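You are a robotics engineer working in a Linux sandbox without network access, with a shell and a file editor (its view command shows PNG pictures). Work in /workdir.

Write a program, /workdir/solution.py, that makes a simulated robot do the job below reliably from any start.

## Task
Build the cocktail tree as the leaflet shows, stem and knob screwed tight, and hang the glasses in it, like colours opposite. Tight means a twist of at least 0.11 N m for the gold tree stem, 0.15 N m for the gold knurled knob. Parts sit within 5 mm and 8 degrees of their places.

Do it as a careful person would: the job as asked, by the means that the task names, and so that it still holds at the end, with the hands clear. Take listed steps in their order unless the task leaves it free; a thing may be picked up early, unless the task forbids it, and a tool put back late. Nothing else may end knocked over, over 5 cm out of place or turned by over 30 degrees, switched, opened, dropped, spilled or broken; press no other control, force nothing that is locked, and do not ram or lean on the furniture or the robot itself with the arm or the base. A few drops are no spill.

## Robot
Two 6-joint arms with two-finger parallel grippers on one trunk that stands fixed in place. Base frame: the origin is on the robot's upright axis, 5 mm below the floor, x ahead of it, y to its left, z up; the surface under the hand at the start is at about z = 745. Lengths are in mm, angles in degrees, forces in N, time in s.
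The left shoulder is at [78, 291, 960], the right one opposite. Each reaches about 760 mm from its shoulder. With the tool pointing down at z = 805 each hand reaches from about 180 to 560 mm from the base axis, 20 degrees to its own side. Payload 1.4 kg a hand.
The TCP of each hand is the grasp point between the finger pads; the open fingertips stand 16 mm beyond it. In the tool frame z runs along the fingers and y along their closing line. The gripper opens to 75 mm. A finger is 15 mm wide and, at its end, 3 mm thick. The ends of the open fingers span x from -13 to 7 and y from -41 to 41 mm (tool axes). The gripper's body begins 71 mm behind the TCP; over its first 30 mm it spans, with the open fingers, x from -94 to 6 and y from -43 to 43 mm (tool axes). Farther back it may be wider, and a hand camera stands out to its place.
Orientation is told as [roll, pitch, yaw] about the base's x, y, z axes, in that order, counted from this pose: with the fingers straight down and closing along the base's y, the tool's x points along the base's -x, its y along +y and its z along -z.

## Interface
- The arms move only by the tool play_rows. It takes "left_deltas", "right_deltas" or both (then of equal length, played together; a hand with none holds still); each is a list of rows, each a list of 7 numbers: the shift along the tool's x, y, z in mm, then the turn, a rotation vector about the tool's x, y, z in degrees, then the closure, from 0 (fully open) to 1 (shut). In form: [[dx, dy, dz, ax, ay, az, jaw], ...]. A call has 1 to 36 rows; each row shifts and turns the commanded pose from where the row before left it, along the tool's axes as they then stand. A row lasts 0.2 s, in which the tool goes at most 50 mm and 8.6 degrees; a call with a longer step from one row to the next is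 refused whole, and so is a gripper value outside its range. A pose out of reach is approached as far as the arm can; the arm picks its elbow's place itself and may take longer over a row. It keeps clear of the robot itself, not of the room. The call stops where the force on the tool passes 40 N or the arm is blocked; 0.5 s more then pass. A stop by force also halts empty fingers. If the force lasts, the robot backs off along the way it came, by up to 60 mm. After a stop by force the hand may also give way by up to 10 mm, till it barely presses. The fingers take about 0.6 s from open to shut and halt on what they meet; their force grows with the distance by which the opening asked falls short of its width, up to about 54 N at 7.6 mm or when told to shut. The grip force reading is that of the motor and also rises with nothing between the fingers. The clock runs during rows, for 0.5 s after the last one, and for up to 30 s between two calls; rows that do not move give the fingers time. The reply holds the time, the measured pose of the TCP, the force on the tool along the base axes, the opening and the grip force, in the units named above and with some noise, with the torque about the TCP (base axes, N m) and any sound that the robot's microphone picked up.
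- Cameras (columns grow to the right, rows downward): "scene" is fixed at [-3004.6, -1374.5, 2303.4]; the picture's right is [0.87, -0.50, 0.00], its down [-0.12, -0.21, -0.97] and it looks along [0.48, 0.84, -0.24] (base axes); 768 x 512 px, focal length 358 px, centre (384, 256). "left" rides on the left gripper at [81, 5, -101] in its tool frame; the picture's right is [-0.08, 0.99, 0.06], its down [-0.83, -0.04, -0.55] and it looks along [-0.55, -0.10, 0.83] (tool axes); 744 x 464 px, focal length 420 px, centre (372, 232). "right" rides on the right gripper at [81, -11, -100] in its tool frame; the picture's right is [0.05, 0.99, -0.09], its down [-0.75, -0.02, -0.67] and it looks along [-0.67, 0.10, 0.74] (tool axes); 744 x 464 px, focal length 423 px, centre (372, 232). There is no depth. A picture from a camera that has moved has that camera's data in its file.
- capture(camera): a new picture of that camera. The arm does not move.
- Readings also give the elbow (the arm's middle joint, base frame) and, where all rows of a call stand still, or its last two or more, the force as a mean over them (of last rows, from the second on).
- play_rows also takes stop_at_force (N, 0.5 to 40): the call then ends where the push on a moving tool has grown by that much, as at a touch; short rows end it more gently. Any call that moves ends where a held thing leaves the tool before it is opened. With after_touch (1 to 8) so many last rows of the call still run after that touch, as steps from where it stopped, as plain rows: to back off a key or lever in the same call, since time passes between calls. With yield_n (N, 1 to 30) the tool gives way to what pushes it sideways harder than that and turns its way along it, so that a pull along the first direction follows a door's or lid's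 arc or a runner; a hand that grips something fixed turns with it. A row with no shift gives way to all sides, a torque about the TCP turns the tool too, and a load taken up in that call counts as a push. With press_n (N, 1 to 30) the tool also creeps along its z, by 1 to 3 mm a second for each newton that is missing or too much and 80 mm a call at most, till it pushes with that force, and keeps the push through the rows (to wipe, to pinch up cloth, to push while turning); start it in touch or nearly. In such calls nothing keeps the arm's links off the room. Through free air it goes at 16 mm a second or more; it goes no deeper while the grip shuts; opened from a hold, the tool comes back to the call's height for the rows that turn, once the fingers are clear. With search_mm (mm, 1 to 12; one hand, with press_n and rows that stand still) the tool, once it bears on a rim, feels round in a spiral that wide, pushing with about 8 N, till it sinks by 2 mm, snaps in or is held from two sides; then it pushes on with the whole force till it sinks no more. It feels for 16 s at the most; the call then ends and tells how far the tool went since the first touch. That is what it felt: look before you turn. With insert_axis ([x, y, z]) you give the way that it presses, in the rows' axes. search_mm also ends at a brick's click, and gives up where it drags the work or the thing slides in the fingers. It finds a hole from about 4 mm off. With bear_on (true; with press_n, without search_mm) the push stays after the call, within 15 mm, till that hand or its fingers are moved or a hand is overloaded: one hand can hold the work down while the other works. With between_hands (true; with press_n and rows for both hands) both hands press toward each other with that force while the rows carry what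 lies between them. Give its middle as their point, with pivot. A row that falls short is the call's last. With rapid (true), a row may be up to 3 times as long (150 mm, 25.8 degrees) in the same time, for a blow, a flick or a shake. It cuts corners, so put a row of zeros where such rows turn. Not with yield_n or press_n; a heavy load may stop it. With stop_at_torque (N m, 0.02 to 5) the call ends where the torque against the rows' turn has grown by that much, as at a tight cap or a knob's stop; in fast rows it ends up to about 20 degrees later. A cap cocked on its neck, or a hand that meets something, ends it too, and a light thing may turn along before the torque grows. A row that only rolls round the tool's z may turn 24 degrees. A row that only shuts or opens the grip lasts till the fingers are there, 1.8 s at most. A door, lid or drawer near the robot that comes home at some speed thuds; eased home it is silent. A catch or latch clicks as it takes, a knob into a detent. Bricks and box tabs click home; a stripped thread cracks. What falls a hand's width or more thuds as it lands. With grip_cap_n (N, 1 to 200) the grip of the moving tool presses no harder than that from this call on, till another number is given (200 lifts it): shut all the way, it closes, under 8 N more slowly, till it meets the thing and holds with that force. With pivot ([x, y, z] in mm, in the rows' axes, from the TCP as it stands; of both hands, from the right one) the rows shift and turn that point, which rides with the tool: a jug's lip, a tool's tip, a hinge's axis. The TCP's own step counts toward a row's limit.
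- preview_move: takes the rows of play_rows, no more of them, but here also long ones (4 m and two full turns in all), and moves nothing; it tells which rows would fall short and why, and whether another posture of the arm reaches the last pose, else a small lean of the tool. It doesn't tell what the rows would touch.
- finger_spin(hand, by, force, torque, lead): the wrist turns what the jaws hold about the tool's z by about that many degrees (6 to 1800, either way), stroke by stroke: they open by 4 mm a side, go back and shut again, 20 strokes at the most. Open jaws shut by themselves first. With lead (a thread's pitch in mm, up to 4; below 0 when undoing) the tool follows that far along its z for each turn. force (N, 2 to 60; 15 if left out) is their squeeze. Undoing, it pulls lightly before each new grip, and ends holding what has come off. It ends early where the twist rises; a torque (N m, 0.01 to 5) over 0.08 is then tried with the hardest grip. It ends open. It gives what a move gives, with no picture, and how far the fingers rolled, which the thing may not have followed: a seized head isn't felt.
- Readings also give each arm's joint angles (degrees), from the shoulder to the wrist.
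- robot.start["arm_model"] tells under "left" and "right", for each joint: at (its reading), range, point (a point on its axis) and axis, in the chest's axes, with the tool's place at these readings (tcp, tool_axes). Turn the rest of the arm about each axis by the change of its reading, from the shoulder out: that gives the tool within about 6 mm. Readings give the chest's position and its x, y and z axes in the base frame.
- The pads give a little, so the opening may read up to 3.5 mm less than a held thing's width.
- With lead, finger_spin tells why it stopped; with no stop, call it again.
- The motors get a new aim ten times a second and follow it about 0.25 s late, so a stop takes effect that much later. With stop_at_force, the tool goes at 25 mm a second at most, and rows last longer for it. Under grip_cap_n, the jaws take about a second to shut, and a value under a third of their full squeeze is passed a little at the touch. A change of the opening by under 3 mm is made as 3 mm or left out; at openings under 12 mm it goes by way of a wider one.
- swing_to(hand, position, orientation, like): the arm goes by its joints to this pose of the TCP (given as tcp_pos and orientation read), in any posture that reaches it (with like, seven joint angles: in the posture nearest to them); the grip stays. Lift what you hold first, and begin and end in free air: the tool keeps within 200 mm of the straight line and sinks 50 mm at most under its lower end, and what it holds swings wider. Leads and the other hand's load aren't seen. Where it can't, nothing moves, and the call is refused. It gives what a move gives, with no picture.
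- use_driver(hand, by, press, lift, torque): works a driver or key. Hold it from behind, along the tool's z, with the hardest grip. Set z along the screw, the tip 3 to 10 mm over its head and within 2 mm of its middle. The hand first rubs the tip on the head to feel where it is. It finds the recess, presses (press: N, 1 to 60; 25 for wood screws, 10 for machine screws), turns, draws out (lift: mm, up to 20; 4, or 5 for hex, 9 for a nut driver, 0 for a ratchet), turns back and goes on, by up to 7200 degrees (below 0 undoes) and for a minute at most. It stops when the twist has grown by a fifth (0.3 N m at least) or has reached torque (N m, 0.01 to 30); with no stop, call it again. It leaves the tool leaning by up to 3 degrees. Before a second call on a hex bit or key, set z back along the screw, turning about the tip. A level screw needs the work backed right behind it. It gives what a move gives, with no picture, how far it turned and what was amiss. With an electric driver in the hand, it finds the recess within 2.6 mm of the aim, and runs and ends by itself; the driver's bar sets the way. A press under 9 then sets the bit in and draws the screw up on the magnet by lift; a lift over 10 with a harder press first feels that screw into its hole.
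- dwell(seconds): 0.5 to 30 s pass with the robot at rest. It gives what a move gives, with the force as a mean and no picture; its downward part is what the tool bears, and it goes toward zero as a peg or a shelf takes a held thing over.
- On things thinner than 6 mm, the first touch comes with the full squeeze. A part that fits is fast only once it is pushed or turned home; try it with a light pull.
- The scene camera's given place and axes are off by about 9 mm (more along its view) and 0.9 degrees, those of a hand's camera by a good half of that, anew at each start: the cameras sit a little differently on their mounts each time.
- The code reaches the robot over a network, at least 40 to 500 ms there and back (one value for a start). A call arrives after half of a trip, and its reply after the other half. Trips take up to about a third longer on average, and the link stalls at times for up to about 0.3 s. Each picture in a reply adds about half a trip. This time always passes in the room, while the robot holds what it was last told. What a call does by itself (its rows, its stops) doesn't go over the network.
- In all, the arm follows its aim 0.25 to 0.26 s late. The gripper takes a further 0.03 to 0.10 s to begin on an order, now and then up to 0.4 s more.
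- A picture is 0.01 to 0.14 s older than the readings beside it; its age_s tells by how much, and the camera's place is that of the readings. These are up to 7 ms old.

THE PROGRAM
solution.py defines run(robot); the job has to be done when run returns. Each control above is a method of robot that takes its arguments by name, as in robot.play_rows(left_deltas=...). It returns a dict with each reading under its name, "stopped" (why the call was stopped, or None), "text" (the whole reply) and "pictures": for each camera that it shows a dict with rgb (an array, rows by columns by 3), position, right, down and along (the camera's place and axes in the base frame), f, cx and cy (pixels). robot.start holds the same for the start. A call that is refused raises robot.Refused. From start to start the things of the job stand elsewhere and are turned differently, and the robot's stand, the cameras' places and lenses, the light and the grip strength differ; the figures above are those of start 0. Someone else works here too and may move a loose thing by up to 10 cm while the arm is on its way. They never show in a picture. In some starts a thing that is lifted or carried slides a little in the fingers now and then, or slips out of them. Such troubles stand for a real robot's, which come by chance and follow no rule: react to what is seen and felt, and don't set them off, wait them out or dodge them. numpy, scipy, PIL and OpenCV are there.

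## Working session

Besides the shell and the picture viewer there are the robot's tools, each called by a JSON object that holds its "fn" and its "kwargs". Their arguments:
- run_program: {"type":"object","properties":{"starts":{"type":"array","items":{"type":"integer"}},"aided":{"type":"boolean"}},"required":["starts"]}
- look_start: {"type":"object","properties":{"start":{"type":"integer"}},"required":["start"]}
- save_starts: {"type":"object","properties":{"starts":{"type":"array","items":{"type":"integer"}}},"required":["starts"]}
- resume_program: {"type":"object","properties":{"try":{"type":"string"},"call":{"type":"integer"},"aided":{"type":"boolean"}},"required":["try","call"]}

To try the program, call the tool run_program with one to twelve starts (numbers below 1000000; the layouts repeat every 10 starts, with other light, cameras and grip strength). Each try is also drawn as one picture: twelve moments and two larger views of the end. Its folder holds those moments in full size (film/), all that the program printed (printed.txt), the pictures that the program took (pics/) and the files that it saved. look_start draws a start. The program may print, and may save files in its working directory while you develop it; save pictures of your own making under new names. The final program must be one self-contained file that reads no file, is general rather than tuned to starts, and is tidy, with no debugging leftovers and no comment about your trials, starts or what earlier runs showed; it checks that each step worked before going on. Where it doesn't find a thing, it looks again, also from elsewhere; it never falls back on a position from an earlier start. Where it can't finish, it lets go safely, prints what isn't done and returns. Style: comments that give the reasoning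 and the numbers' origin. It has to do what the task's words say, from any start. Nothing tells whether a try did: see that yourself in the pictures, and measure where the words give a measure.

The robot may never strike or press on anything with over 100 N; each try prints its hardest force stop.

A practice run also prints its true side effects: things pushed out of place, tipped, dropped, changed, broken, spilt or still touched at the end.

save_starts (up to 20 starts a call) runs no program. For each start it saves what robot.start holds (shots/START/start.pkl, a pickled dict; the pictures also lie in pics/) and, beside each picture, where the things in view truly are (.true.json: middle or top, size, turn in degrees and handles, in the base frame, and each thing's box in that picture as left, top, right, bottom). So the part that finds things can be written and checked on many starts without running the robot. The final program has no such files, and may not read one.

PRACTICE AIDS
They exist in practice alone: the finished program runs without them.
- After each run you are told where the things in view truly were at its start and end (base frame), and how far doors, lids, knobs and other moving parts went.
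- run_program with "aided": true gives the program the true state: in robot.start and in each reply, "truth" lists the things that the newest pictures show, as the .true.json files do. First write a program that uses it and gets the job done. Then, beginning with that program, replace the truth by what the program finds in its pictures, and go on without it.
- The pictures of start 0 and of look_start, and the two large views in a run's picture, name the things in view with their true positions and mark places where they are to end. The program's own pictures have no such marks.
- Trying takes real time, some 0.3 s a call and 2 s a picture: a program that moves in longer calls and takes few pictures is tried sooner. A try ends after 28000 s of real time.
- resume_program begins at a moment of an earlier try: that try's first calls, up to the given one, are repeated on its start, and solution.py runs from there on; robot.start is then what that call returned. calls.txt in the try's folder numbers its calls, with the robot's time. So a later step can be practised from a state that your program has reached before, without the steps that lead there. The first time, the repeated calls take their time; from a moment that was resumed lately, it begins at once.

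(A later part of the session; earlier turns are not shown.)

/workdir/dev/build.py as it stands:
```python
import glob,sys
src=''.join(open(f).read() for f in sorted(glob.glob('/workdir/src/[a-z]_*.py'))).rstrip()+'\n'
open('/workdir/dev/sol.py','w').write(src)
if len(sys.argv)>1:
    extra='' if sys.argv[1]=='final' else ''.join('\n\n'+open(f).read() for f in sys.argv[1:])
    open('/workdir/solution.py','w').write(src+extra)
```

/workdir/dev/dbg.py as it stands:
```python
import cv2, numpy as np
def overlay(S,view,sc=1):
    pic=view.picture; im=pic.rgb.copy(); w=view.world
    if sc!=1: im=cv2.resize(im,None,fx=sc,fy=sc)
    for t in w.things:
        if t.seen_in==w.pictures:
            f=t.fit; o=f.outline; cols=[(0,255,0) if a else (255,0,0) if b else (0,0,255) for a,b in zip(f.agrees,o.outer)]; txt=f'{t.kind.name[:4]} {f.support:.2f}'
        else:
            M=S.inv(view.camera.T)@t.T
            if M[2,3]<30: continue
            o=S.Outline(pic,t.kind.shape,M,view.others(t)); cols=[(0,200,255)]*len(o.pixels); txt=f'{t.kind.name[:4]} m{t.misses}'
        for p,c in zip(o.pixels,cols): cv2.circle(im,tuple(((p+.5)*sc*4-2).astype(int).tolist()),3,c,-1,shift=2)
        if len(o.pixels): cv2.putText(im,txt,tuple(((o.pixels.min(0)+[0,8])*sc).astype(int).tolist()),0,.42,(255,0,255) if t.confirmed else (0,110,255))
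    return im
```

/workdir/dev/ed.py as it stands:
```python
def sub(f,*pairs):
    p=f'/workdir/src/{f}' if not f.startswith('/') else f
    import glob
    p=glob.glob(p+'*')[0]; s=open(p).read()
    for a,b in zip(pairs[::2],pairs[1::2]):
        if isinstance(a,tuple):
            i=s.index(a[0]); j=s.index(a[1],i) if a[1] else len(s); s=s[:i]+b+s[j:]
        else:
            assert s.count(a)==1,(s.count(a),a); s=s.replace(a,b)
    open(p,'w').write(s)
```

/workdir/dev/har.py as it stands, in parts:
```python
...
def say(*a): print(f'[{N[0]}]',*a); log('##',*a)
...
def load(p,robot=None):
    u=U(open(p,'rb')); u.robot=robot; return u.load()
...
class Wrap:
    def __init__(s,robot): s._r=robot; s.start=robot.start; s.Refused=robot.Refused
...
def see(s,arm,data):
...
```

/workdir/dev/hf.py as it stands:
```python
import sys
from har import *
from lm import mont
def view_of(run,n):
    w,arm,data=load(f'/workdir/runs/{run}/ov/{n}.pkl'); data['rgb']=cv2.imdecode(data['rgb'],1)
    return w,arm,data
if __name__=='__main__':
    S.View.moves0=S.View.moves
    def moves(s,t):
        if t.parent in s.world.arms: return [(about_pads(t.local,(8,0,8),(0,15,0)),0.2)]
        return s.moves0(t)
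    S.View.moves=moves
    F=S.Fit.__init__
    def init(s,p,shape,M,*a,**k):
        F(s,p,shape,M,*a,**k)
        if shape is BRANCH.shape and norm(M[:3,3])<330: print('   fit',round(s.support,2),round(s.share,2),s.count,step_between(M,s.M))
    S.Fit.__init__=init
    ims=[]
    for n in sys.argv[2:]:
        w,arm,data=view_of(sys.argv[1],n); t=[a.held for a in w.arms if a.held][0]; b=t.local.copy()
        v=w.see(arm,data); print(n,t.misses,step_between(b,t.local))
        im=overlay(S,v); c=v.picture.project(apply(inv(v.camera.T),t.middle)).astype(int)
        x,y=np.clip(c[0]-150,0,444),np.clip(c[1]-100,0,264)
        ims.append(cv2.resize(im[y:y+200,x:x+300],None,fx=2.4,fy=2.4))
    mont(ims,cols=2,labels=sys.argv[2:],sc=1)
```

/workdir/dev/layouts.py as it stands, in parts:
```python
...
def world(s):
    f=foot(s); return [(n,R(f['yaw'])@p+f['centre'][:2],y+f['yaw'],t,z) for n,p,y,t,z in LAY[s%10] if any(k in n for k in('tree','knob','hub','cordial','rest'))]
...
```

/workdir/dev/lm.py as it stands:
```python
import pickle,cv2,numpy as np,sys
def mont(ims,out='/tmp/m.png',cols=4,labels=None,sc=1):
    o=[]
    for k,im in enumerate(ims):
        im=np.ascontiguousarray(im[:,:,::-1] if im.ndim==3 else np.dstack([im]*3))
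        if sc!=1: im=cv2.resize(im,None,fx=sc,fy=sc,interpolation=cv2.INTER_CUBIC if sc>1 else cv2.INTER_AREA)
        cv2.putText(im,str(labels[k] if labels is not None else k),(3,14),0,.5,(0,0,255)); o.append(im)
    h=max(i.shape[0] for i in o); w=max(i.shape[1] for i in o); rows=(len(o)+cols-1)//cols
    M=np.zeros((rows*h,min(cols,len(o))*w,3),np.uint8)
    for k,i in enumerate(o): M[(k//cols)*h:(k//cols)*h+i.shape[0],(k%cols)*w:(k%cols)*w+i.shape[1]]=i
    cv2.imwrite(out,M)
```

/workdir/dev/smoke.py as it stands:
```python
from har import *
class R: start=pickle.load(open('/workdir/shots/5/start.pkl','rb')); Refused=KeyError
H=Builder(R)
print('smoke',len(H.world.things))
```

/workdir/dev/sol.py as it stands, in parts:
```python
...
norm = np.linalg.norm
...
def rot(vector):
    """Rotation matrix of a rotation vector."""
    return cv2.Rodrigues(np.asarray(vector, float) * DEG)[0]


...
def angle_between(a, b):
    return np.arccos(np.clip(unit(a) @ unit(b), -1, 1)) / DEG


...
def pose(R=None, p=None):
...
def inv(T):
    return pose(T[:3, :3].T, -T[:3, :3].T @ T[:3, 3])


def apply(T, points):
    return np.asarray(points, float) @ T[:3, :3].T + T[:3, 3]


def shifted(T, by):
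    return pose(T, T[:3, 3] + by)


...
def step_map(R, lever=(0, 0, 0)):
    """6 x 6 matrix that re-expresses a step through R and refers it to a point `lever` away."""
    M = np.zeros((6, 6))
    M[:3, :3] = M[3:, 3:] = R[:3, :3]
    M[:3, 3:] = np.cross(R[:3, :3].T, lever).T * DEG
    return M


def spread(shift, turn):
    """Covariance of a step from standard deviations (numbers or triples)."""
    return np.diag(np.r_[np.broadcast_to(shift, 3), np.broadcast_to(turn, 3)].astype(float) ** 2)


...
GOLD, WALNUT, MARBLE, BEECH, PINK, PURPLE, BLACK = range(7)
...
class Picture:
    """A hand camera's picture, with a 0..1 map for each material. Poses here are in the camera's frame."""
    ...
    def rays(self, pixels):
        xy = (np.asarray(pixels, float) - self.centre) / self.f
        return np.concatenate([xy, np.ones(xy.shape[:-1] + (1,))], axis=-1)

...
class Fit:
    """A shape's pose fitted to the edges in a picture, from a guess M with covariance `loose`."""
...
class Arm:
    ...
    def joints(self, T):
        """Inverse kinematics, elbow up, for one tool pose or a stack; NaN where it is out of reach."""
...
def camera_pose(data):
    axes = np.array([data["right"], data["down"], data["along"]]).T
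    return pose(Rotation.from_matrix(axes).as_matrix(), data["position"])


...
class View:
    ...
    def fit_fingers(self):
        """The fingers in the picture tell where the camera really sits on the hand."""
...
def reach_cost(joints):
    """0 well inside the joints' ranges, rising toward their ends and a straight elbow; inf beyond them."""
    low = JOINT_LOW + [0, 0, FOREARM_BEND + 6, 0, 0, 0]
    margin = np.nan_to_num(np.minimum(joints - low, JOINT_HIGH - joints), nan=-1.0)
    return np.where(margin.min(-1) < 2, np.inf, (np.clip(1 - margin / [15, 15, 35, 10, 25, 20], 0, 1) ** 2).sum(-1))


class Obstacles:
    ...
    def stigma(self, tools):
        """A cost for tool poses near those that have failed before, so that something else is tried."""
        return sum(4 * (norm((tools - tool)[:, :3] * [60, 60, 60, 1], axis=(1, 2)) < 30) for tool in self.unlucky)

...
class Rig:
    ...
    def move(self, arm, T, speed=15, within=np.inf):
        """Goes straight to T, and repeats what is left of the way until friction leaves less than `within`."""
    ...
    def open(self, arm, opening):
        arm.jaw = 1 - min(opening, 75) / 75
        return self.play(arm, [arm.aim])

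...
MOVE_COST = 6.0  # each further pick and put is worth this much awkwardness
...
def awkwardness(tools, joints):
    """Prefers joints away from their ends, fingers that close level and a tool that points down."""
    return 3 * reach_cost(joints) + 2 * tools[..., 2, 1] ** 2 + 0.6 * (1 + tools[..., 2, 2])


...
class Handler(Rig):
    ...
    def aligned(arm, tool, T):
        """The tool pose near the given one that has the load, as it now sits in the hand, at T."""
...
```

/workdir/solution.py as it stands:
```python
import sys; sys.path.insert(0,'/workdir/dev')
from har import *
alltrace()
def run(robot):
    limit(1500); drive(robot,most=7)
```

```bash
cd /workdir/dev; cat > t3.py <<'EOF'
import sys,re
from har import *
from hf import view_of
from lm import mont
pics=[int(m) for m in re.findall(r'PIC (\d+) l',open('/workdir/runs/051_start107/dev.txt').read())]
PI=S.Picture.__init__
def mk(g,noglare):
    def init(s,data,whites):
        d=dict(data); d['rgb']=(255*(data['rgb']/255.)**g).astype(np.uint8)
        w=[list(np.median(whites,0)*g)]*9 if whites else []
        PI(s,d,w)
        if noglare: s.may_be[GOLD]=s.maps[GOLD]
    return init
for g,ng in ((1,0),(1,1),(2,0),(2,1),(3,1),(4,1)):
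    S.Picture.__init__=mk(g,ng); o=[]
    for n in pics:
        w,arm,data=view_of('051_start107',n); k=len(arm.camera.seen_from); v=w.see(arm,data)
        o.append(f"{n}:{'F'*(len(arm.camera.seen_from)>k)}"+''.join(t.kind.name[0] for t in w.things if t.seen_in==w.pictures))
    print(g,ng,*o)
EOF
python3 t3.py
```

```text
1 0 1: 7: 8: 9: 10: 30: 31: 33:b 34:phbbb 35:b 36:b 46: 47: 48:b 49:b 50:b 51:b 52:b 53:bbb 54:b 55:b
1 1 1: 7: 8: 9: 10: 30: 31: 33:b 34:phbb 35:b 36:b 46: 47: 48:b 49:b 50:b 51:b 52:b 53:bbb 54:b 55:b
2 0 1:Fbbk 7: 8:b 9:F 10: 30:bb 31: 33:b 34:phkbbb 35:b 36:fb 46: 47: 48:b 49:b 50:b 51:b 52:b 53:bbb 54:b 55:b
2 1 1:Fbbk 7: 8:b 9:F 10: 30:b 31: 33:b 34:phbbb 35:b 36:fb 46: 47: 48:b 49:b 50:b 51:b 52:b 53:bbb 54:b 55:b
3 1 1:Fbk 7: 8:b 9:F 10: 30:b 31: 33:b 34:phsbbb 35:b 36:fb 46: 47: 48:b 49:b 50:b 51:b 52:b 53:bbb 54:b 55:b
4 1 1:Fbk 7:b 8:Fb 9:Fb 10: 30:Fb 31: 33:b 34:phsbbb 35:b 36:Ffb 46: 47:b 48:b 49:b 50:b 51:b 52:b 53:bbb 54:b 55:b
```

```bash
cd /workdir/dev; cp -r ../src src_051; cat > e1.py <<'EOF'
from ed import sub
sub('d_', '''    def __init__(self, data, whites):
''', '''    def __init__(self, data, whites, gamma=1):
''', '''        smooth = cv2.GaussianBlur(self.rgb.astype(np.float32), (0, 0), 0.9)
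''', '''        smooth = cv2.GaussianBlur(255 * (self.rgb.astype(np.float32) / 255) ** gamma, (0, 0), 0.9)
''', '''        if neutral.mean() > 0.25 or not whites:
''', '''        if gamma == 1 and neutral.mean() > 0.25 or not whites:
''', '''        white = np.median(whites, axis=0)
''', '''        white = gamma * np.median(whites, axis=0)
''')
sub('f_', '''        view.fit_fingers()
''', '''        if arm.dazzled:  # a steeper tone curve brings back some of the colour
            view.picture = Picture(data, arm.whites, gamma=3)
        view.fit_fingers()
''')
sub('h_', '''def awkwardness(tools, joints):
    """Prefers joints away from their ends, fingers that close level and a tool that points down."""
    return 3 * reach_cost(joints) + 2 * tools[..., 2, 1] ** 2 + 0.6 * (1 + tools[..., 2, 2])
''', '''def awkwardness(arm, tools, joints):
    """Prefers joints away from their ends, fingers that close level, a tool that points down and a camera that sees."""
    return 3 * reach_cost(joints) + 2 * tools[..., 2, 1] ** 2 + 0.6 * (1 + tools[..., 2, 2]) + MOVE_COST * arm.dazzled
''', '''awkwardness(tools, joints).mean(0) + obstacles.stigma(tools) + MOVE_COST * arm.dazzled''', '''awkwardness(arm, tools, joints).mean(0) + obstacles.stigma(tools)''',
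'''1.5 + awkwardness(tools[index], arm.joints(tools[index]))''', '''1.5 + awkwardness(arm, tools[index], arm.joints(tools[index]))''')
sub('i_', '''        self.attempted, self.lost_at = None, None
''', '''        self.attempted, self.lost_at, self.balks = None, None, 0
''', '''        tool = self.aligned(arm, tool, world.table.T @ release)
        self.move(arm, shifted(tool, 6 * Z), 10, within=2)
''', '''        # Each time that it is held up on its way down, the load is taken to hang lower than the pictures say.
        tool = shifted(self.aligned(arm, tool, world.table.T @ release), 6 * min(self.balks, 4) * Z)
        self.balks += 1
        self.move(arm, shifted(tool, 6 * Z), 10, within=2)
        self.balks = 0
''')
EOF
python3 e1.py; echo "Handler.balks=0" >> har.py; grep -n "awkwardness" ../src/*.py; awk 'length>120{print FILENAME": "FNR": "length}' ../src/*.py; python3 build.py final; python3 smoke.py; wc ../solution.py; head -40 ../solution.py
```

```text
../src/h_plan.py:8:MOVE_COST = 6.0  # each further pick and put is worth this much awkwardness
../src/h_plan.py:116:def awkwardness(arm, tools, joints):
../src/h_plan.py:128:    found = awkwardness(arm, tools, joints).mean(0) + obstacles.stigma(tools)
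../src/h_plan.py:255:                cost[a][index] = 1.5 + awkwardness(arm, tools[index], arm.joints(tools[index]))
smoke 3
  2667  18521 147477 ../solution.py
"""Builds the cocktail tree and hangs the glasses in it.

Lengths are in mm and angles in degrees unless a name says otherwise. Poses are 4 x 4 matrices.
"""
import collections
import copy
import functools
import itertools

import cv2
import numpy as np
from scipy import ndimage
from scipy.sparse.csgraph import dijkstra
from scipy.spatial import ConvexHull, cKDTree
from scipy.spatial.transform import Rotation

# ======================================================================================================
# Geometry
# ======================================================================================================

X, Y, Z = np.eye(3)
DEG = np.pi / 180
norm = np.linalg.norm


def unit(v):
    v = np.asarray(v, float)
    return v / (norm(v, axis=-1, keepdims=True) + 1e-12)


def rot(vector):
    """Rotation matrix of a rotation vector."""
    return cv2.Rodrigues(np.asarray(vector, float) * DEG)[0]


def rotvec(R):
    return Rotation.from_matrix(R[:3, :3]).as_rotvec() / DEG


def angle_between(a, b):
```

{"fn": "run_program", "kwargs": {"starts": [200,201,202,203]}}

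```text
start 200: the program ran to its end; ended at 1379 s after 863 calls; force stops 0; side effects: none; picture: runs/052_start200/film.png
truly, at the start (base frame, mm): marble tree foot middle [493.0, 161.0, 756.0], turned -94.0 degrees; walnut hub middle [332.0, 120.0, 749.0], turned -78.0 degrees; gold tree branch middle [524.0, 551.0, 741.0], turned -54.0 degrees; purple cordial glass middle [523.0, -116.0, 773.0], turned -68.0 degrees; gold tree branch middle [477.0, 384.0, 757.0], turned -171.0 degrees; pink cordial glass middle [587.0, -59.0, 773.0], turned -173.0 degrees; gold tree branch middle [315.0, 232.0, 741.0], turned 171.0 degrees; purple cordial glass middle [666.0, -140.0, 773.0], turned -73.0 degrees; gold tree branch middle [489.0, 296.0, 757.0], turned 8.0 degrees; pink cordial glass middle [621.0, -282.0, 773.0], turned -35.0 degrees; gold tree stem middle [501.0, 6.0, 755.0], turned 25.0 degrees; gold knurled knob middle [241.0, 32.0, 747.0], turned 24.0 degrees; beech branch rest middle [443.0, 389.0, 748.0], turned -82.0 degrees; wooden muddler middle [413.0, -763.0, 798.0], turned -88.0 degrees; gold shaker tin middle [508.0, -759.0, 786.0], turned -88.0 degrees
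truly, at the end (base frame, mm): marble tree foot middle [404.0, 109.0, 756.0], turned -95.0 degrees; walnut hub middle [404.0, 110.0, 899.0], turned -164.0 degrees; gold tree branch middle [337.0, 91.0, 907.0], turned -165.0 degrees; purple cordial glass middle [501.0, 137.0, 932.0], turned -52.0 degrees; gold tree branch middle [423.0, 43.0, 907.0], turned -74.0 degrees; pink cordial glass middle [377.0, 208.0, 932.0], turned 155.0 degrees; gold tree branch middle [471.0, 128.0, 907.0], turned 16.0 degrees; purple cordial glass middle [308.0, 83.0, 932.0], turned 29.0 degrees; gold tree branch middle [385.0, 177.0, 907.0], turned 105.0 degrees; pink cordial glass middle [431.0, 14.0, 932.0], turned -19.0 degrees; gold tree stem middle [404.0, 109.0, 844.0], turned 51.0 degrees; gold knurled knob middle [404.0, 109.0, 934.0], turned -172.0 degrees; beech branch rest middle [443.0, 389.0, 748.0], turned -82.0 degrees
Setback: the left arm was stopped on its way: stopped in row 4 (left hand): the held thing left the tool; the commanded pose is now the measured one.
The tree is built and the glasses hang in it.

start 201: the program ran to its end; ended at 1268 s after 762 calls; force stops 0; side effects: none; picture: runs/052_start201/film.png
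truly, at the start (base frame, mm): marble tree foot middle [541.0, -76.0, 751.0], turned -83.0 degrees; walnut hub middle [419.0, -465.0, 744.0], turned 64.0 degrees; gold tree branch middle [329.0, 20.0, 736.0], turned -166.0 degrees; purple cordial glass middle [569.0, -301.0, 768.0], turned -115.0 degrees; gold tree branch middle [383.0, 188.0, 736.0], turned -103.0 degrees; pink cordial glass middle [550.0, -406.0, 768.0], turned 10.0 degrees; gold tree branch middle [561.0, 189.0, 750.0], turned -104.0 degrees; purple cordial glass middle [545.0, -537.0, 768.0], turned 93.0 degrees; gold tree branch middle [515.0, 304.0, 742.0], turned -39.0 degrees; pink cordial glass middle [323.0, -144.0, 768.0], turned 165.0 degrees; gold tree stem middle [382.0, -115.0, 749.0], turned 99.0 degrees; gold knurled knob middle [362.0, -320.0, 742.0], turned 28.0 degrees; beech branch rest middle [505.0, 166.0, 743.0], turned -92.0 degrees
truly, at the end (base frame, mm): marble tree foot middle [445.0, -214.0, 751.0], turned -86.0 degrees; walnut hub middle [446.0, -214.0, 894.0], turned -32.0 degrees; gold tree branch middle [483.0, -155.0, 902.0], turned 58.0 degrees; purple cordial glass middle [532.0, -266.0, 927.0], turned 139.0 degrees; gold tree branch middle [505.0, -250.0, 902.0], turned -32.0 degrees; pink cordial glass middle [392.0, -299.0, 927.0], turned -110.0 degrees; gold tree branch middle [387.0, -177.0, 902.0], turned 148.0 degrees; purple cordial glass middle [360.0, -160.0, 927.0], turned -157.0 degrees; gold tree branch middle [409.0, -273.0, 902.0], turned -122.0 degrees; pink cordial glass middle [500.0, -128.0, 927.0], turned 175.0 degrees; gold tree stem middle [445.0, -214.0, 839.0], turned -143.0 degrees; gold knurled knob middle [445.0, -214.0, 929.0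], turned -47.0 degrees
Setback: the left hand was held up by something.
The tree is built and the glasses hang in it.

start 202: the program ran to its end; ended at 4042 s after 2426 calls; force stops 0; side effects: none; picture: runs/052_start202/film.png
truly, at the start (base frame, mm): marble tree foot middle [590.0, -507.0, 766.0], turned -148.0 degrees; walnut hub middle [453.0, -747.0, 758.0], turned -86.0 degrees; gold tree branch middle [842.0, -163.0, 766.0], turned 174.0 degrees; purple cordial glass middle [500.0, -670.0, 782.0], turned -30.0 degrees; gold tree branch middle [475.0, -224.0, 750.0], turned -144.0 degrees; pink cordial glass middle [344.0, -829.0, 782.0], turned -40.0 degrees; gold tree branch middle [438.0, -346.0, 750.0], turned -56.0 degrees; purple cordial glass middle [362.0, -637.0, 782.0], turned -18.0 degrees; gold tree branch middle [797.0, -448.0, 750.0], turned 9.0 degrees; pink cordial glass middle [295.0, -609.0, 782.0], turned 152.0 degrees; gold tree stem middle [270.0, -478.0, 764.0], turned 2.0 degrees; gold knurled knob middle [417.0, -485.0, 757.0], turned 29.0 degrees
truly, at the end (base frame, mm): marble tree foot middle [408.0, -475.0, 766.0], turned -146.0 degrees; gold tree branch middle [430.0, -541.0, 917.0], turned -72.0 degrees; purple cordial glass middle [500.0, -670.0, 782.0], turned -30.0 degrees; gold tree branch middle [474.0, -453.0, 917.0], turned 18.0 degrees; pink cordial glass middle [440.0, -571.0, 942.0], turned -24.0 degrees; gold tree branch middle [386.0, -409.0, 917.0], turned 108.0 degrees; purple cordial glass middle [505.0, -444.0, 942.0], turned -128.0 degrees; gold tree branch middle [342.0, -496.0, 917.0], turned -162.0 degrees; pink cordial glass middle [225.0, -614.0, 774.0],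 turned 5.0 degrees; gold tree stem middle [408.0, -475.0, 853.0], turned -130.0 degrees; gold knurled knob middle [408.0, -475.0, 944.0], turned -5.0 degrees
Setback: the right arm was stopped on its way: stopped in row 5 (right hand): the held thing left the tool; the commanded pose is now the measured one.
Setback: the branch does not go onto its seat.
Setback: the right arm was stopped on its way: stopped in row 7 (right hand): the held thing left the tool; the commanded pose is now the measured one.
Setback: the right arm was stopped on its way: stopped in row 7 (right hand): the held thing left the tool; the commanded pose is now the measured one.
Setback: the pink glass is nowhere to be seen.
Setback: the pink glass is nowhere to be seen.
Setback: the pink glass is nowhere to be seen.
Setback: the pink glass is nowhere to be seen.
Setback: the pink glass is nowhere to be seen.
Setback: the pink glass is nowhere to be seen.
Setback: the pink glass is nowhere to be seen.
Setback: the pink glass is nowhere to be seen.
Setback: the pink glass is nowhere to be seen.
Setback: the pink glass is nowhere to be seen.
Setback: the pink glass is nowhere to be seen.
Setback: the pink glass is nowhere to be seen.
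Setback: the pink glass is nowhere to be seen.
Setback: the pink glass is nowhere to be seen.
Setback: the pink glass is nowhere to be seen.
Not done: 2 x glass not in the tree.

start 203: the program ran to its end; ended at 1368 s after 740 calls; force stops 0; side effects: none; picture: runs/052_start203/film.png
truly, at the start (base frame, mm): marble tree foot middle [506.0, -65.0, 755.0], turned -59.0 degrees; walnut hub middle [279.0, -339.0, 747.0], turned -72.0 degrees; gold tree branch middle [304.0, -59.0, 739.0], turned -76.0 degrees; purple cordial glass middle [227.0, -228.0, 771.0], turned -106.0 degrees; gold tree branch middle [479.0, 202.0, 755.0], turned 133.0 degrees; pink cordial glass middle [444.0, -467.0, 771.0], turned 121.0 degrees; gold tree branch middle [338.0, 315.0, 739.0], turned 56.0 degrees; purple cordial glass middle [536.0, -381.0, 771.0], turned -161.0 degrees; gold tree branch middle [308.0, 90.0, 739.0], turned -46.0 degrees; pink cordial glass middle [416.0, -304.0, 771.0], turned -164.0 degrees; gold tree stem middle [389.0, -164.0, 753.0], turned 110.0 degrees; gold knurled knob middle [534.0, 100.0, 746.0], turned 69.0 degrees; beech branch rest middle [493.0, 237.0, 746.0], turned -134.0 degrees
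truly, at the end (base frame, mm): marble tree foot middle [425.0, -150.0, 755.0], turned -63.0 degrees; walnut hub middle [425.0, -150.0, 897.0], turned 68.0 degrees; gold tree branch middle [399.0, -214.0, 906.0], turned -112.0 degrees; purple cordial glass middle [519.0, -187.0, 931.0], turned -144.0 degrees; gold tree branch middle [361.0, -124.0, 906.0], turned 157.0 degrees; pink cordial glass middle [387.0, -242.0, 931.0], turned 42.0 degrees; gold tree branch middle [490.0, -177.0, 906.0], turned -22.0 degrees; purple cordial glass middle [332.0, -111.0, 931.0], turned 70.0 degrees; gold tree branch middle [452.0, -86.0, 906.0], turned 68.0 degrees; pink cordial glass middle [465.0, -57.0, 931.0], turned 101.0 degrees; gold tree stem middle [425.0, -150.0, 842.0], turned 100.0 degrees; gold knurled knob middle [425.0, -150.0, 933.0], turned 68.0 degrees; beech branch rest middle [493.0, 237.0, 746.0], turned -134.0 degrees
The tree is built and the glasses hang in it.
```

```bash
cd /workdir; ls runs/052_start202 ; ls runs/052_start202/pics | wc -l; ls runs/052_start202/pics | tail -4; grep -n "left the tool" runs/052_start202/calls.txt | cut -c1-200; head -5 runs/052_start202/calls.txt | cut -c1-200; cat src/c_parts.py
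```

```text
calls.txt
film
film.png
pics
printed.txt
solution.py
1126
991_left.json
991_left.png
995_right.json
995_right.png
1 5.5 s play_rows
2 6.3 s swing_to
3 9.5 s play_rows
4 9.6 s capture
5 12.8 s play_rows
# ======================================================================================================
# The parts. Their measures come from outlines fitted to close pictures taken from several sides.
# Each part's origin is the middle of the face that it sits on in the finished tree, with z up.
# ======================================================================================================

BOSS_TOP, FOOT_STUD_TOP = 28.0, 41.0
COLLAR_TOP, STEM_LENGTH = 121.0, 156.0
HUB_HEIGHT, SOCKET_RADIUS = 26.0, 17.5
PEG_LENGTH, RING_MIDDLE = 20.0, np.array([82.5, 0.0, 14.0])
BOSS = [(21.8, 24), (21.8, BOSS_TOP)]  # (radius, z) of the gold disc on the foot
GLASS_SINKS = 27.0  # the glass's shoulder meets the ring this far above its base


class Kind:
    """A sort of thing: its shape, how many there are, and the (rotation, height) in which it rests on a plane."""

    def __init__(self, name, shape, count, rests, period=360):
        self.name, self.shape, self.count, self.rests, self.period = name, shape, count, rests, period
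        self.colour = shape.colours[0]
        self.cell = 2.0 if shape.radius < 35 else 2.5 if shape.radius < 85 else 6.0
        low, high = shape.points.min(0), shape.points.max(0)
        grid = box(*[np.arange(a + self.cell / 2, b, self.cell) for a, b in zip(low, high)])
        depth = -shape.distance(grid)
        self.bulk = grid[(depth > 0) & (depth < 1.6 * self.cell)]  # enough points to draw its silhouette
        both = np.vstack([shape.points, self.bulk[:0 if self.cell > 3 else None]])
        self.skin = both[np.unique(both // 11, axis=0, return_index=True)[1]]  # and to keep it clear of others


def make_kinds():
    upright, lying = (np.eye(3), 0.0), rot(90 * Y)
    foot = Shape(2.5, True).add_turned([(90, 0), (90, 22.5), (88.6, 24)], MARBLE)
    foot.add_turned(BOSS, GOLD)
    foot.add_piece(np.vstack([circle(8) * 4 + Z * z for z in (BOSS_TOP, FOOT_STUD_TOP)]), GOLD)
    stem = Shape(2.0, True).add_turned([(20, 0), (20, 3.6), (11.1, 15.8), (11.1, 109), (18, 117), (18, COLLAR_TOP),
                                        (5, COLLAR_TOP), (5, 144.2), (2.8, 144.2), (2.8, STEM_LENGTH)], GOLD)
    knob = Shape(1.2, True).add_turned([(10.7, 0), (10.7, 3.7), (7.8, 8.1), (7.8, 14), (11.1, 18.1), (11.1, 36.1),
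                                        (6.5, 43), (1.7, 45)], GOLD)
    hub = Shape(2.0).add_solid(box((-28, 28), (-28, 28), (0, HUB_HEIGHT)), WALNUT)
    for z, up in ((HUB_HEIGHT, 1), (0, -1)):
        hub.add_hole(circle(16)[::up] * 5.7 + Z * z, Z * up, WALNUT)
        for out in circle(4):
            hub.add_hole(circle(4, 0.5)[::up] * 5.4 * 2 ** 0.5 + out * SOCKET_RADIUS + Z * z, Z * up, WALNUT)
    branch = Shape(2.0).add_turned([(26.6, 6), (26.6, 14)], GOLD, bore=21.4, at=RING_MIDDLE * X)
    branch.add_solid(box((-5, 58), (-5.5, 5.5), (0, 14)), GOLD)
    branch.add_solid(box((-5, 5), (-4.7, 4.7), (0.5 - PEG_LENGTH, 1)), GOLD)
    rest = Shape(5.0).add_solid(box((-125, 125), (-37, 37), (0, 24)), BEECH)
    # A branch rests on peg and ring (tilted by 14), level in the rest, on either side, on its back, or leaning.
    branch_rests = [(rot(14 * Y), 20.6), (np.eye(3), 23.0), (rot(180 * X), 14.0)]
    for side in (-1, 1):
        branch_rests += [(rot(-14.5 * Y) @ rot(90 * side * X), 6.6), (rot(-10 * Y) @ rot(40 * side * X), 17.0)]
    kinds = [Kind("foot", foot, 1, [upright]), Kind("branch rest", rest, 1, [upright], 180),
             Kind("hub", hub, 1, [upright, (lying, 28.0)], 90),
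             Kind("stem", stem, 1, [upright, (rot(91 * Y), 20.0)]), Kind("branch", branch, 4, branch_rests),
             Kind("knob", knob, 1, [upright, (lying, 11.1)])]
    for name, colour in (("pink glass", PINK), ("purple glass", PURPLE)):
        glass = Shape(2.5, True).add_turned([(16.3, 0), (20.3, 25.5), (28, 30), (28, 74)], colour)
        glass.add_hole(circle(48) * 25.8 + Z * 74, Z, colour)
        kinds.append(Kind(name, glass, 2, [upright, (lying, 28.0)]))
    return kinds


KINDS = FOOT, REST, HUB, STEM, BRANCH, KNOB, PINK_GLASS, PURPLE_GLASS = make_kinds()
PARTS, GLASSES = KINDS[2:], KINDS[-2:]

# A finger is a blade: (z, x of its back edge, thickness of its front edge) in the tool frame, from pictures.
FINGER = [(16, -6, 2.2), (0, -19.9, 5.1), (-12.3, -28.5, 7.2), (-28, -43, 13.7), (-40, -61, 18.7), (-56, -100, 24)]
FINGER_FRONT = 6.2


@functools.lru_cache(maxsize=64)
def hand_shape(opening):
    hand = Shape(1.5)
    for side in (-1, 1):
        cuts = [np.array([[FINGER_FRONT, 0, z], [FINGER_FRONT, thick, z], [back, min(thick, 3), z], [back, 0, z]])
                for z, back, thick in FINGER]
        cuts = [(cut + Y * (opening / 2 + 0.4)) * [1, side, 1] for cut in cuts]
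        for a, b in zip(cuts, cuts[1:]):
            hand.add_piece(np.vstack([a, b]), BLACK)
            if b[0, 2] >= -40:
                hand.add_line(a[1], b[1], X, side * unit(np.cross(b[1] - a[1], a[2] - a[1])), BLACK)
            if b[0, 2] >= -28:
                hand.add_line(a[3], b[3], -side * Y, unit(np.cross(Y, b[3] - a[3])), BLACK)
        hand.add_line(cuts[0][0], cuts[0][3], -side * Y, Z, BLACK)
    half = max(43.0, opening / 2 + 24)
    return hand.add_piece(box((-100, 7), (-half, half), (-88, -55)), BLACK)
```

```bash
cd /workdir; grep -n dwell runs/052_start202/calls.txt | head -8; cat runs/052_start202/pics/995_right.json; cat > dev/pp.py <<'EOF'
"""pp.py RUN x y z from to [max]: pictures of a run that show a point, cropped round it"""
import sys,glob,json,os,cv2,numpy as np
run=sys.argv[1]; p=np.array(list(map(float,sys.argv[2:5]))); a,b=int(sys.argv[5]),int(sys.argv[6]); most=int(sys.argv[7]) if len(sys.argv)>7 else 12
fs=sorted(glob.glob(f'/workdir/runs/{run}/pics/*.json'),key=lambda f:int(os.path.basename(f).split('_')[0]))
ims=[]
for f in fs:
    n=int(os.path.basename(f).split('_')[0])
    if not a<=n<=b or 'scene' in f or 'true' in f: continue
    d=json.load(open(f)); v=p-np.array(d['position']); c=np.array([v@d['right'],v@d['down'],v@d['along']])
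    if c[2]<30: continue
    u=c[:2]/c[2]*d['f']+[d['cx'],d['cy']]
    if not(0<u[0]<744 and 0<u[1]<464): continue
    im=cv2.imread(f[:-5]+'.png'); x,y=int(np.clip(u[0]-150,0,444)),int(np.clip(u[1]-110,0,244))
    im=im[y:y+220,x:x+300].copy(); cv2.putText(im,os.path.basename(f)[:-5],(2,14),0,.5,(0,0,255),1); ims.append(im)
print(len(ims)); ims=ims[:most]
while len(ims)%4: ims.append(ims[0]*0)
cv2.imwrite('/tmp/m.png',np.vstack([np.hstack(ims[i:i+4]) for i in range(0,len(ims),4)]))
EOF
ls runs/052_start202/pics | sed 's/_.*//' | sort -n | tail -1
```

```text
264:264 436.7 s dwell
736:736 1176.2 s dwell
986:986 1528.8 s dwell
1017:1017 1576.7 s dwell
1206:1206 1889.3 s dwell
1293:1293 2042.0 s dwell
1380:1380 2195.0 s dwell
1467:1467 2347.4 s dwell
{"position": [448.7, -143.7, 853.0], "right": [-0.1378, 0.9901, -0.0293], "down": [0.3152, 0.0719, 0.9462], "along": [0.939, 0.1212, -0.322], "f": 486.6, "cx": 372.0, "cy": 232.0, "age_s": 0.044}2505
```

```bash
cd /workdir; python3 dev/pp.py 052_start202 225 -614 774 1000 1400 16
```

```text
17
```

View /tmp/m.png

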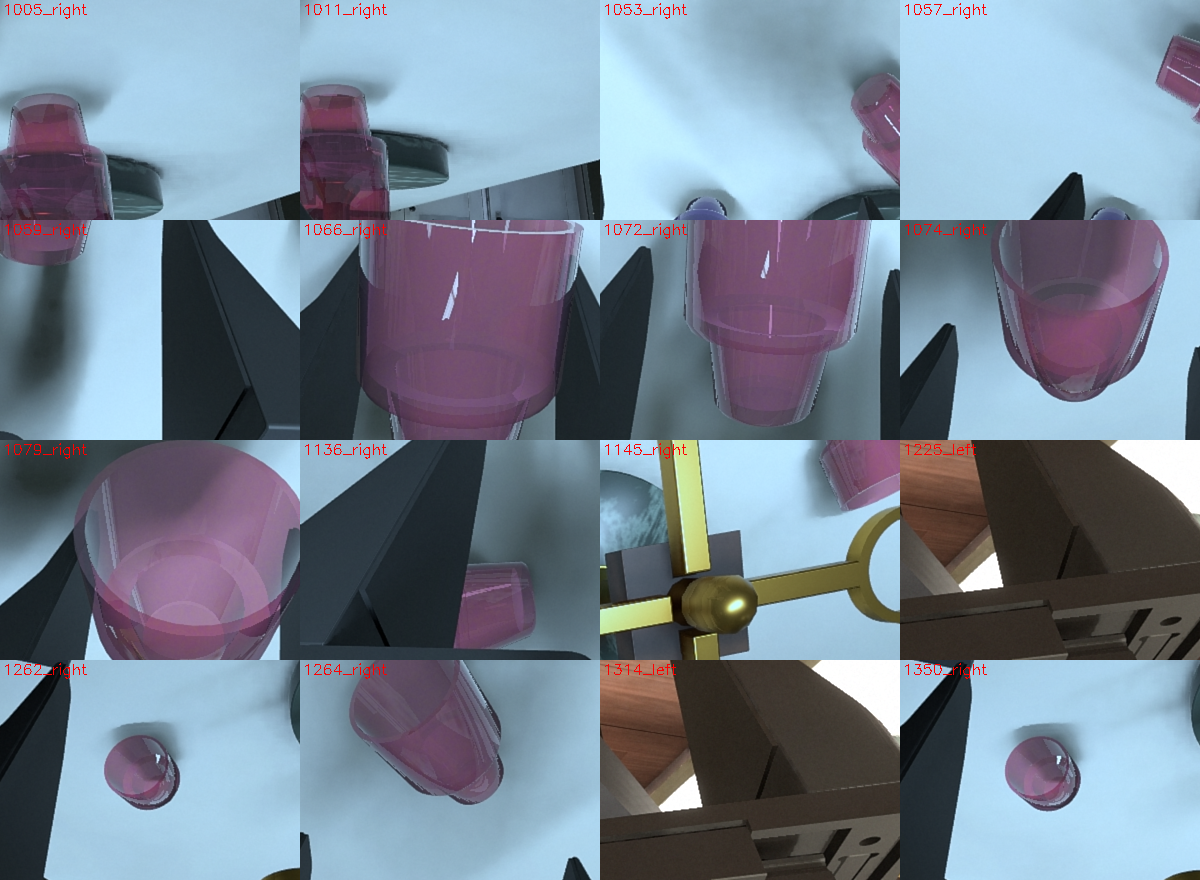

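```bash
cd /workdir; ls runs/052_start202/pics | grep png | sort -n | awk -F_ '$1>1030 && $1<1300' | tr '\n' ' '; cat > dev/fp.py <<'EOF'
"""fp.py RUN n...: full pictures, half size"""
import sys,glob,cv2,numpy as np,os
ims=[]; sc=float(os.environ.get('SC',.55)); C=int(os.environ.get('C',3))
for n in sys.argv[2:]:
    f=glob.glob(f'/workdir/runs/{sys.argv[1]}/pics/{int(n):03d}_*.png')[0]; im=cv2.resize(cv2.imread(f),None,fx=sc,fy=sc,interpolation=cv2.INTER_AREA); cv2.putText(im,os.path.basename(f)[:-4],(2,14),0,.5,(0,0,255),1); ims.append(im)
while len(ims)%C: ims.append(ims[0]*0)
cv2.imwrite('/tmp/m.png',np.vstack([np.hstack(ims[i:i+C]) for i in range(0,len(ims),C)]))
EOF
python3 dev/fp.py 052_start202 1079 1136 1145 1262 1264 1350; cat runs/052_start202/pics/1262_right.json runs/052_start202/pics/1264_right.json
```

```text
1034_right.png 1036_right.png 1038_right.png 1047_right.png 1051_right.png 1053_right.png 1055_right.png 1057_right.png 1059_right.png 1064_right.png 1066_right.png 1072_right.png 1074_right.png 1079_right.png 1083_right.png 1085_right.png 1087_right.png 1089_right.png 1091_right.png 1093_right.png 1095_right.png 1097_right.png 1099_right.png 1101_right.png 1103_right.png 1105_right.png 1107_right.png 1109_right.png 1111_right.png 1115_left.png 1117_left.png 1119_left.png 1121_left.png 1124_left.png 1126_left.png 1128_left.png 1130_left.png 1132_left.png 1136_right.png 1142_right.png 1145_right.png 1153_right.png 1157_right.png 1159_right.png 1161_right.png 1170_right.png 1172_right.png 1178_right.png 1183_right.png 1185_right.png 1189_left.png 1193_right.png 1195_right.png 1197_right.png 1201_left.png 1205_right.png 1209_left.png 1213_right.png 1217_left.png 1221_right.png 1225_left.png 1229_right.png 1233_left.png 1238_right.png 1242_left.png 1246_right.png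 1250_left.png 1254_right.png 1258_left.png 1262_right.png 1264_right.png 1268_left.png 1272_right.png 1277_left.png 1281_right.png 1283_right.png 1285_right.png 1289_left.png 1294_right.png 1298_left.png {"position": [199.8, -257.7, 1058.0], "right": [0.949, 0.3134, 0.0339], "down": [0.198, -0.6762, 0.7096], "along": [0.2454, -0.6667, -0.7037], "f": 486.6, "cx": 372.0, "cy": 232.0, "age_s": 0.041}{"position": [245.7, -503.6, 997.6], "right": [0.9993, -0.0303, 0.024], "down": [-0.0383, -0.6945, 0.7185], "along": [-0.0051, -0.7189, -0.6951], "f": 486.6, "cx": 372.0, "cy": 232.0, "age_s": 0.036}
```

View /tmp/m.png

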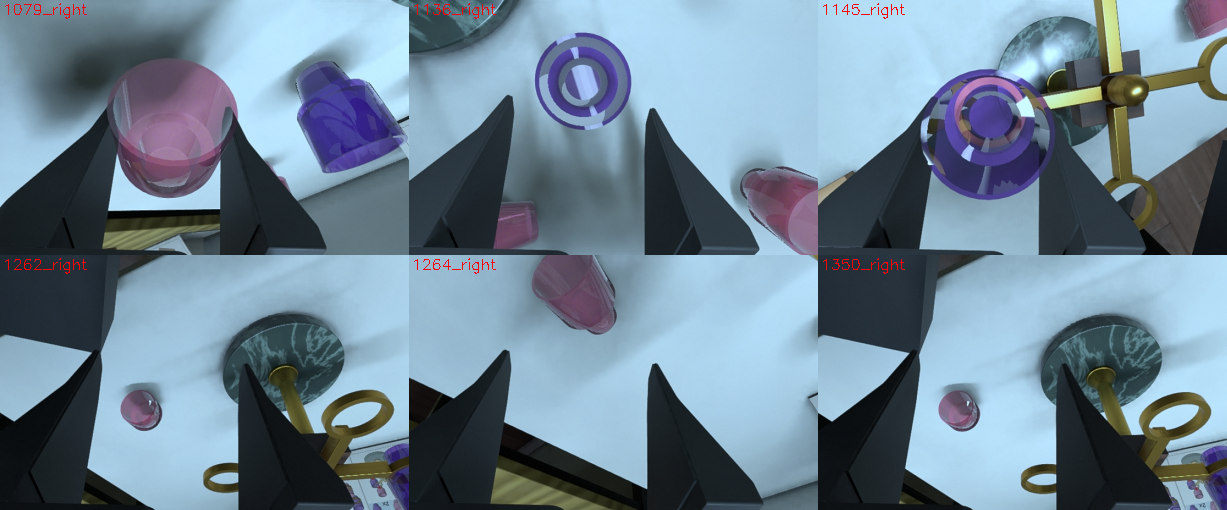

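```bash
cd /workdir; grep -l "tumbled" runs/*/printed.txt | while read f; do echo $f; grep -A3 "tumbled.*glass" $f | cut -c1-150; done | head -40; sed -n 1010,1210p runs/052_start202/calls.txt | awk '{printf "%s:%s ", $1, substr($4,1,1)}'; python3 dev/fp.py 052_start202 1034 1036 1038 1047 1051 1053 1055 1057 1059 1064 1066 1072 1074 1079 1083
```

```text
runs/027_start16/printed.txt
[153] tumbled pink glass
[159] found pink glass [-1.   0.   0.1]
[192] set right [-0. -0.  1.] 0
[221] tumbled branch
--
[316] tumbled purple glass
[320] found purple glass [-1. -0. -0.]
[339] set right [-0.  0.  1.] 0
[339] END 0 pics 88 cpu 56
runs/027_start6/printed.txt
[56] tumbled pink glass
[66] found pink glass [-1.  -0.   0.2]
[87] set right [ 0. -0.  1.] 0
[124] tumbled branch
1010:c 1011:p 1012:p 1013:p 1014:p 1015:c 1016:p 1017:d 1018:p 1019:c 1020:p 1021:c 1022:p 1023:c 1024:p 1025:c 1026:p 1027:c 1028:p 1029:c 1030:p 1031:c 1032:p 1033:c 1034:p 1035:c 1036:p 1037:c 1038:p 1039:c 1040:p 1041:c 1042:p 1043:c 1044:p 1045:c 1046:p 1047:c 1048:p 1049:s 1050:p 1051:c 1052:p 1053:c 1054:p 1055:c 1056:p 1057:c 1058:p 1059:c 1060:p 1061:c 1062:p 1063:c 1064:p 1065:c 1066:p 1067:c 1068:p 1069:s 1070:p 1071:c 1072:p 1073:p 1074:p 1075:p 1076:p 1077:c 1078:p 1079:p 1080:c 1081:p 1082:p 1083:p 1084:p 1085:p 1086:p 1087:p 1088:c 1089:p 1090:p 1091:p 1092:c 1093:p 1094:c 1095:p 1096:c 1097:p 1098:p 1099:p 1100:p 1101:p 1102:p 1103:p 1104:p 1105:c 1106:p 1107:c 1108:p 1109:p 1110:p 1111:p 1112:p 1113:c 1114:p 1115:p 1116:p 1117:c 1118:p 1119:c 1120:p 1121:s 1122:p 1123:c 1124:p 1125:s 1126:p 1127:c 1128:p 1129:c 1130:p 1131:c 1132:p 1133:s 1134:p 1135:c 1136:p 1137:s 1138:p 1139:c 1140:p 1141:s 1142:p 1143:c 1144:p 1145:s 1146:p 1147:c 1148:p 1149:s 1150:p 1151:c 1152:p 1153:s 1154:p 1155:c 1156:p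 1157:s 1158:p 1159:c 1160:p 1161:s 1162:p 1163:c 1164:p 1165:s 1166:p 1167:c 1168:p 1169:s 1170:p 1171:c 1172:p 1173:s 1174:p 1175:c 1176:p 1177:s 1178:p 1179:c 1180:p 1181:s 1182:p 1183:c 1184:p 1185:s 1186:p 1187:c 1188:p 1189:s 1190:p 1191:c 1192:p 1193:s 1194:p 1195:c 1196:p 1197:c 1198:p 1199:s 1200:p 1201:c 1202:p 1203:s 1204:p 1205:c 1206:d 1207:p 1208:s 1209:p 1210:c 
```

View /tmp/m.png

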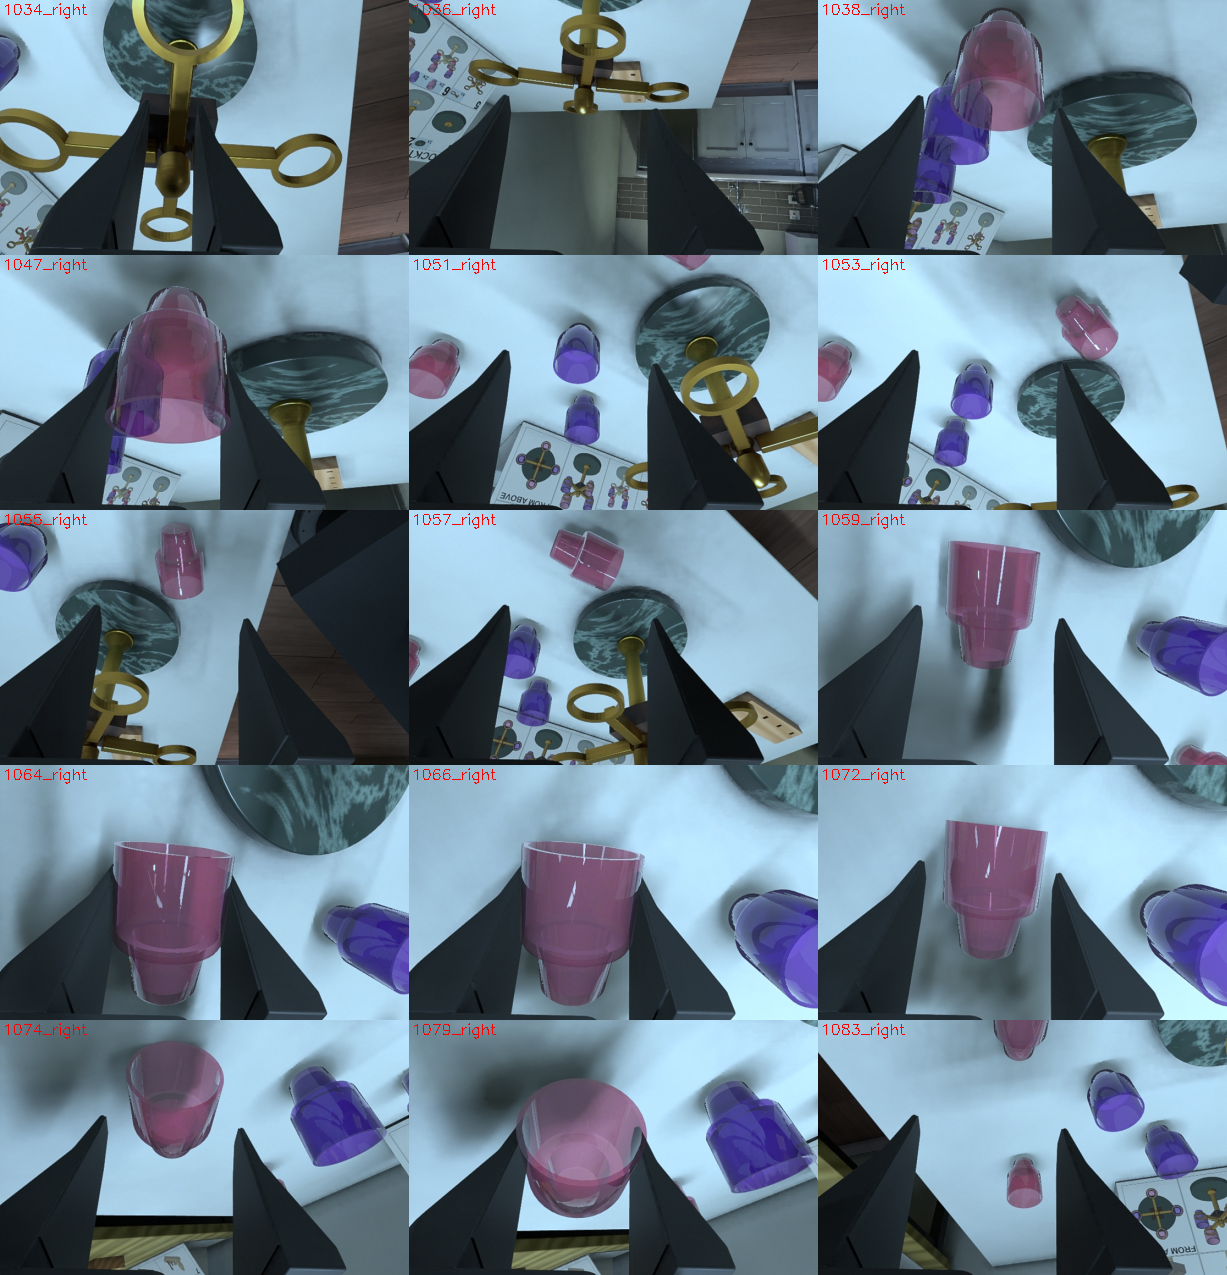

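```bash
cd /workdir/dev; cat > t3.py <<'EOF'
import sys,json
from har import *
for n in (1262,1264,1083,1057,1072):
    f=f'/workdir/runs/052_start202/pics/{n}_right'
    d=json.load(open(f+'.json')); d['rgb']=cv2.imread(f+'.png')[...,::-1].copy()
    p=Picture(d,[]); C=camera_pose(d); K=PINK_GLASS
    m=cv2.medianBlur((p.maps[PINK]>.5).astype(np.uint8),5); k,lab,st,cen=cv2.connectedComponentsWithStats(m)
    at=[C[:3,3]+(r:=C[:3,:3]@p.rays(c))*(774-C[2,3])/r[2] for c in cen[1:]]
    at=min(at,key=lambda a:norm(a-[250,-580,774]))
    for tilt in (90,69):
        best=None
        for yaw in range(0,360,18):
            R=rot(yaw*Z)@rot(tilt*Y); M=inv(C)@pose(R,at-R@K.shape.middle)
            about=step_map(inv(C),M[:3,3]-apply(M,K.shape.middle))
            fit=Fit(p,K.shape,M,about@spread(12,(4,4,15))@about.T,(),(14,9,6,4,3,2))
            if best is None or fit.count*fit.support**2>best.count*best.support**2: best=fit
        print(n,tilt,'support',round(best.support,2),round(best.share,2),'tilt',round(angle_between((C@best.M)[:3,2],Z),1),apply(C@best.M,K.shape.middle))
EOF
python3 t3.py
```

```text
1262 90 support 0.59 0.59 tilt 94.2 [ 210.7 -615.1  768.8]
1262 69 support 0.97 0.97 tilt 69.6 [ 225.3 -624.9  774.5]
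1264 90 support 0.43 0.35 tilt 87.3 [ 217.2 -622.2  771.5]
1264 69 support 0.94 0.75 tilt 70.2 [ 220.5 -624.2  773.6]
1083 90 support 0.4 0.2 tilt 88.5 [ 225.9 -630.   769.9]
1083 69 support 0.98 0.46 tilt 70.2 [ 223.  -624.2  775.3]
1057 90 support 0.91 0.91 tilt 91.7 [ 250.2 -509.5  770.7]
1057 69 support 0.69 0.69 tilt 65.0 [ 252.3 -508.4  768.9]
1072 90 support 0.84 0.84 tilt 91.7 [ 233.8 -604.3  773.3]
1072 69 support 0.33 0.33 tilt 69.6 [ 233.6 -601.8  772.4]
```

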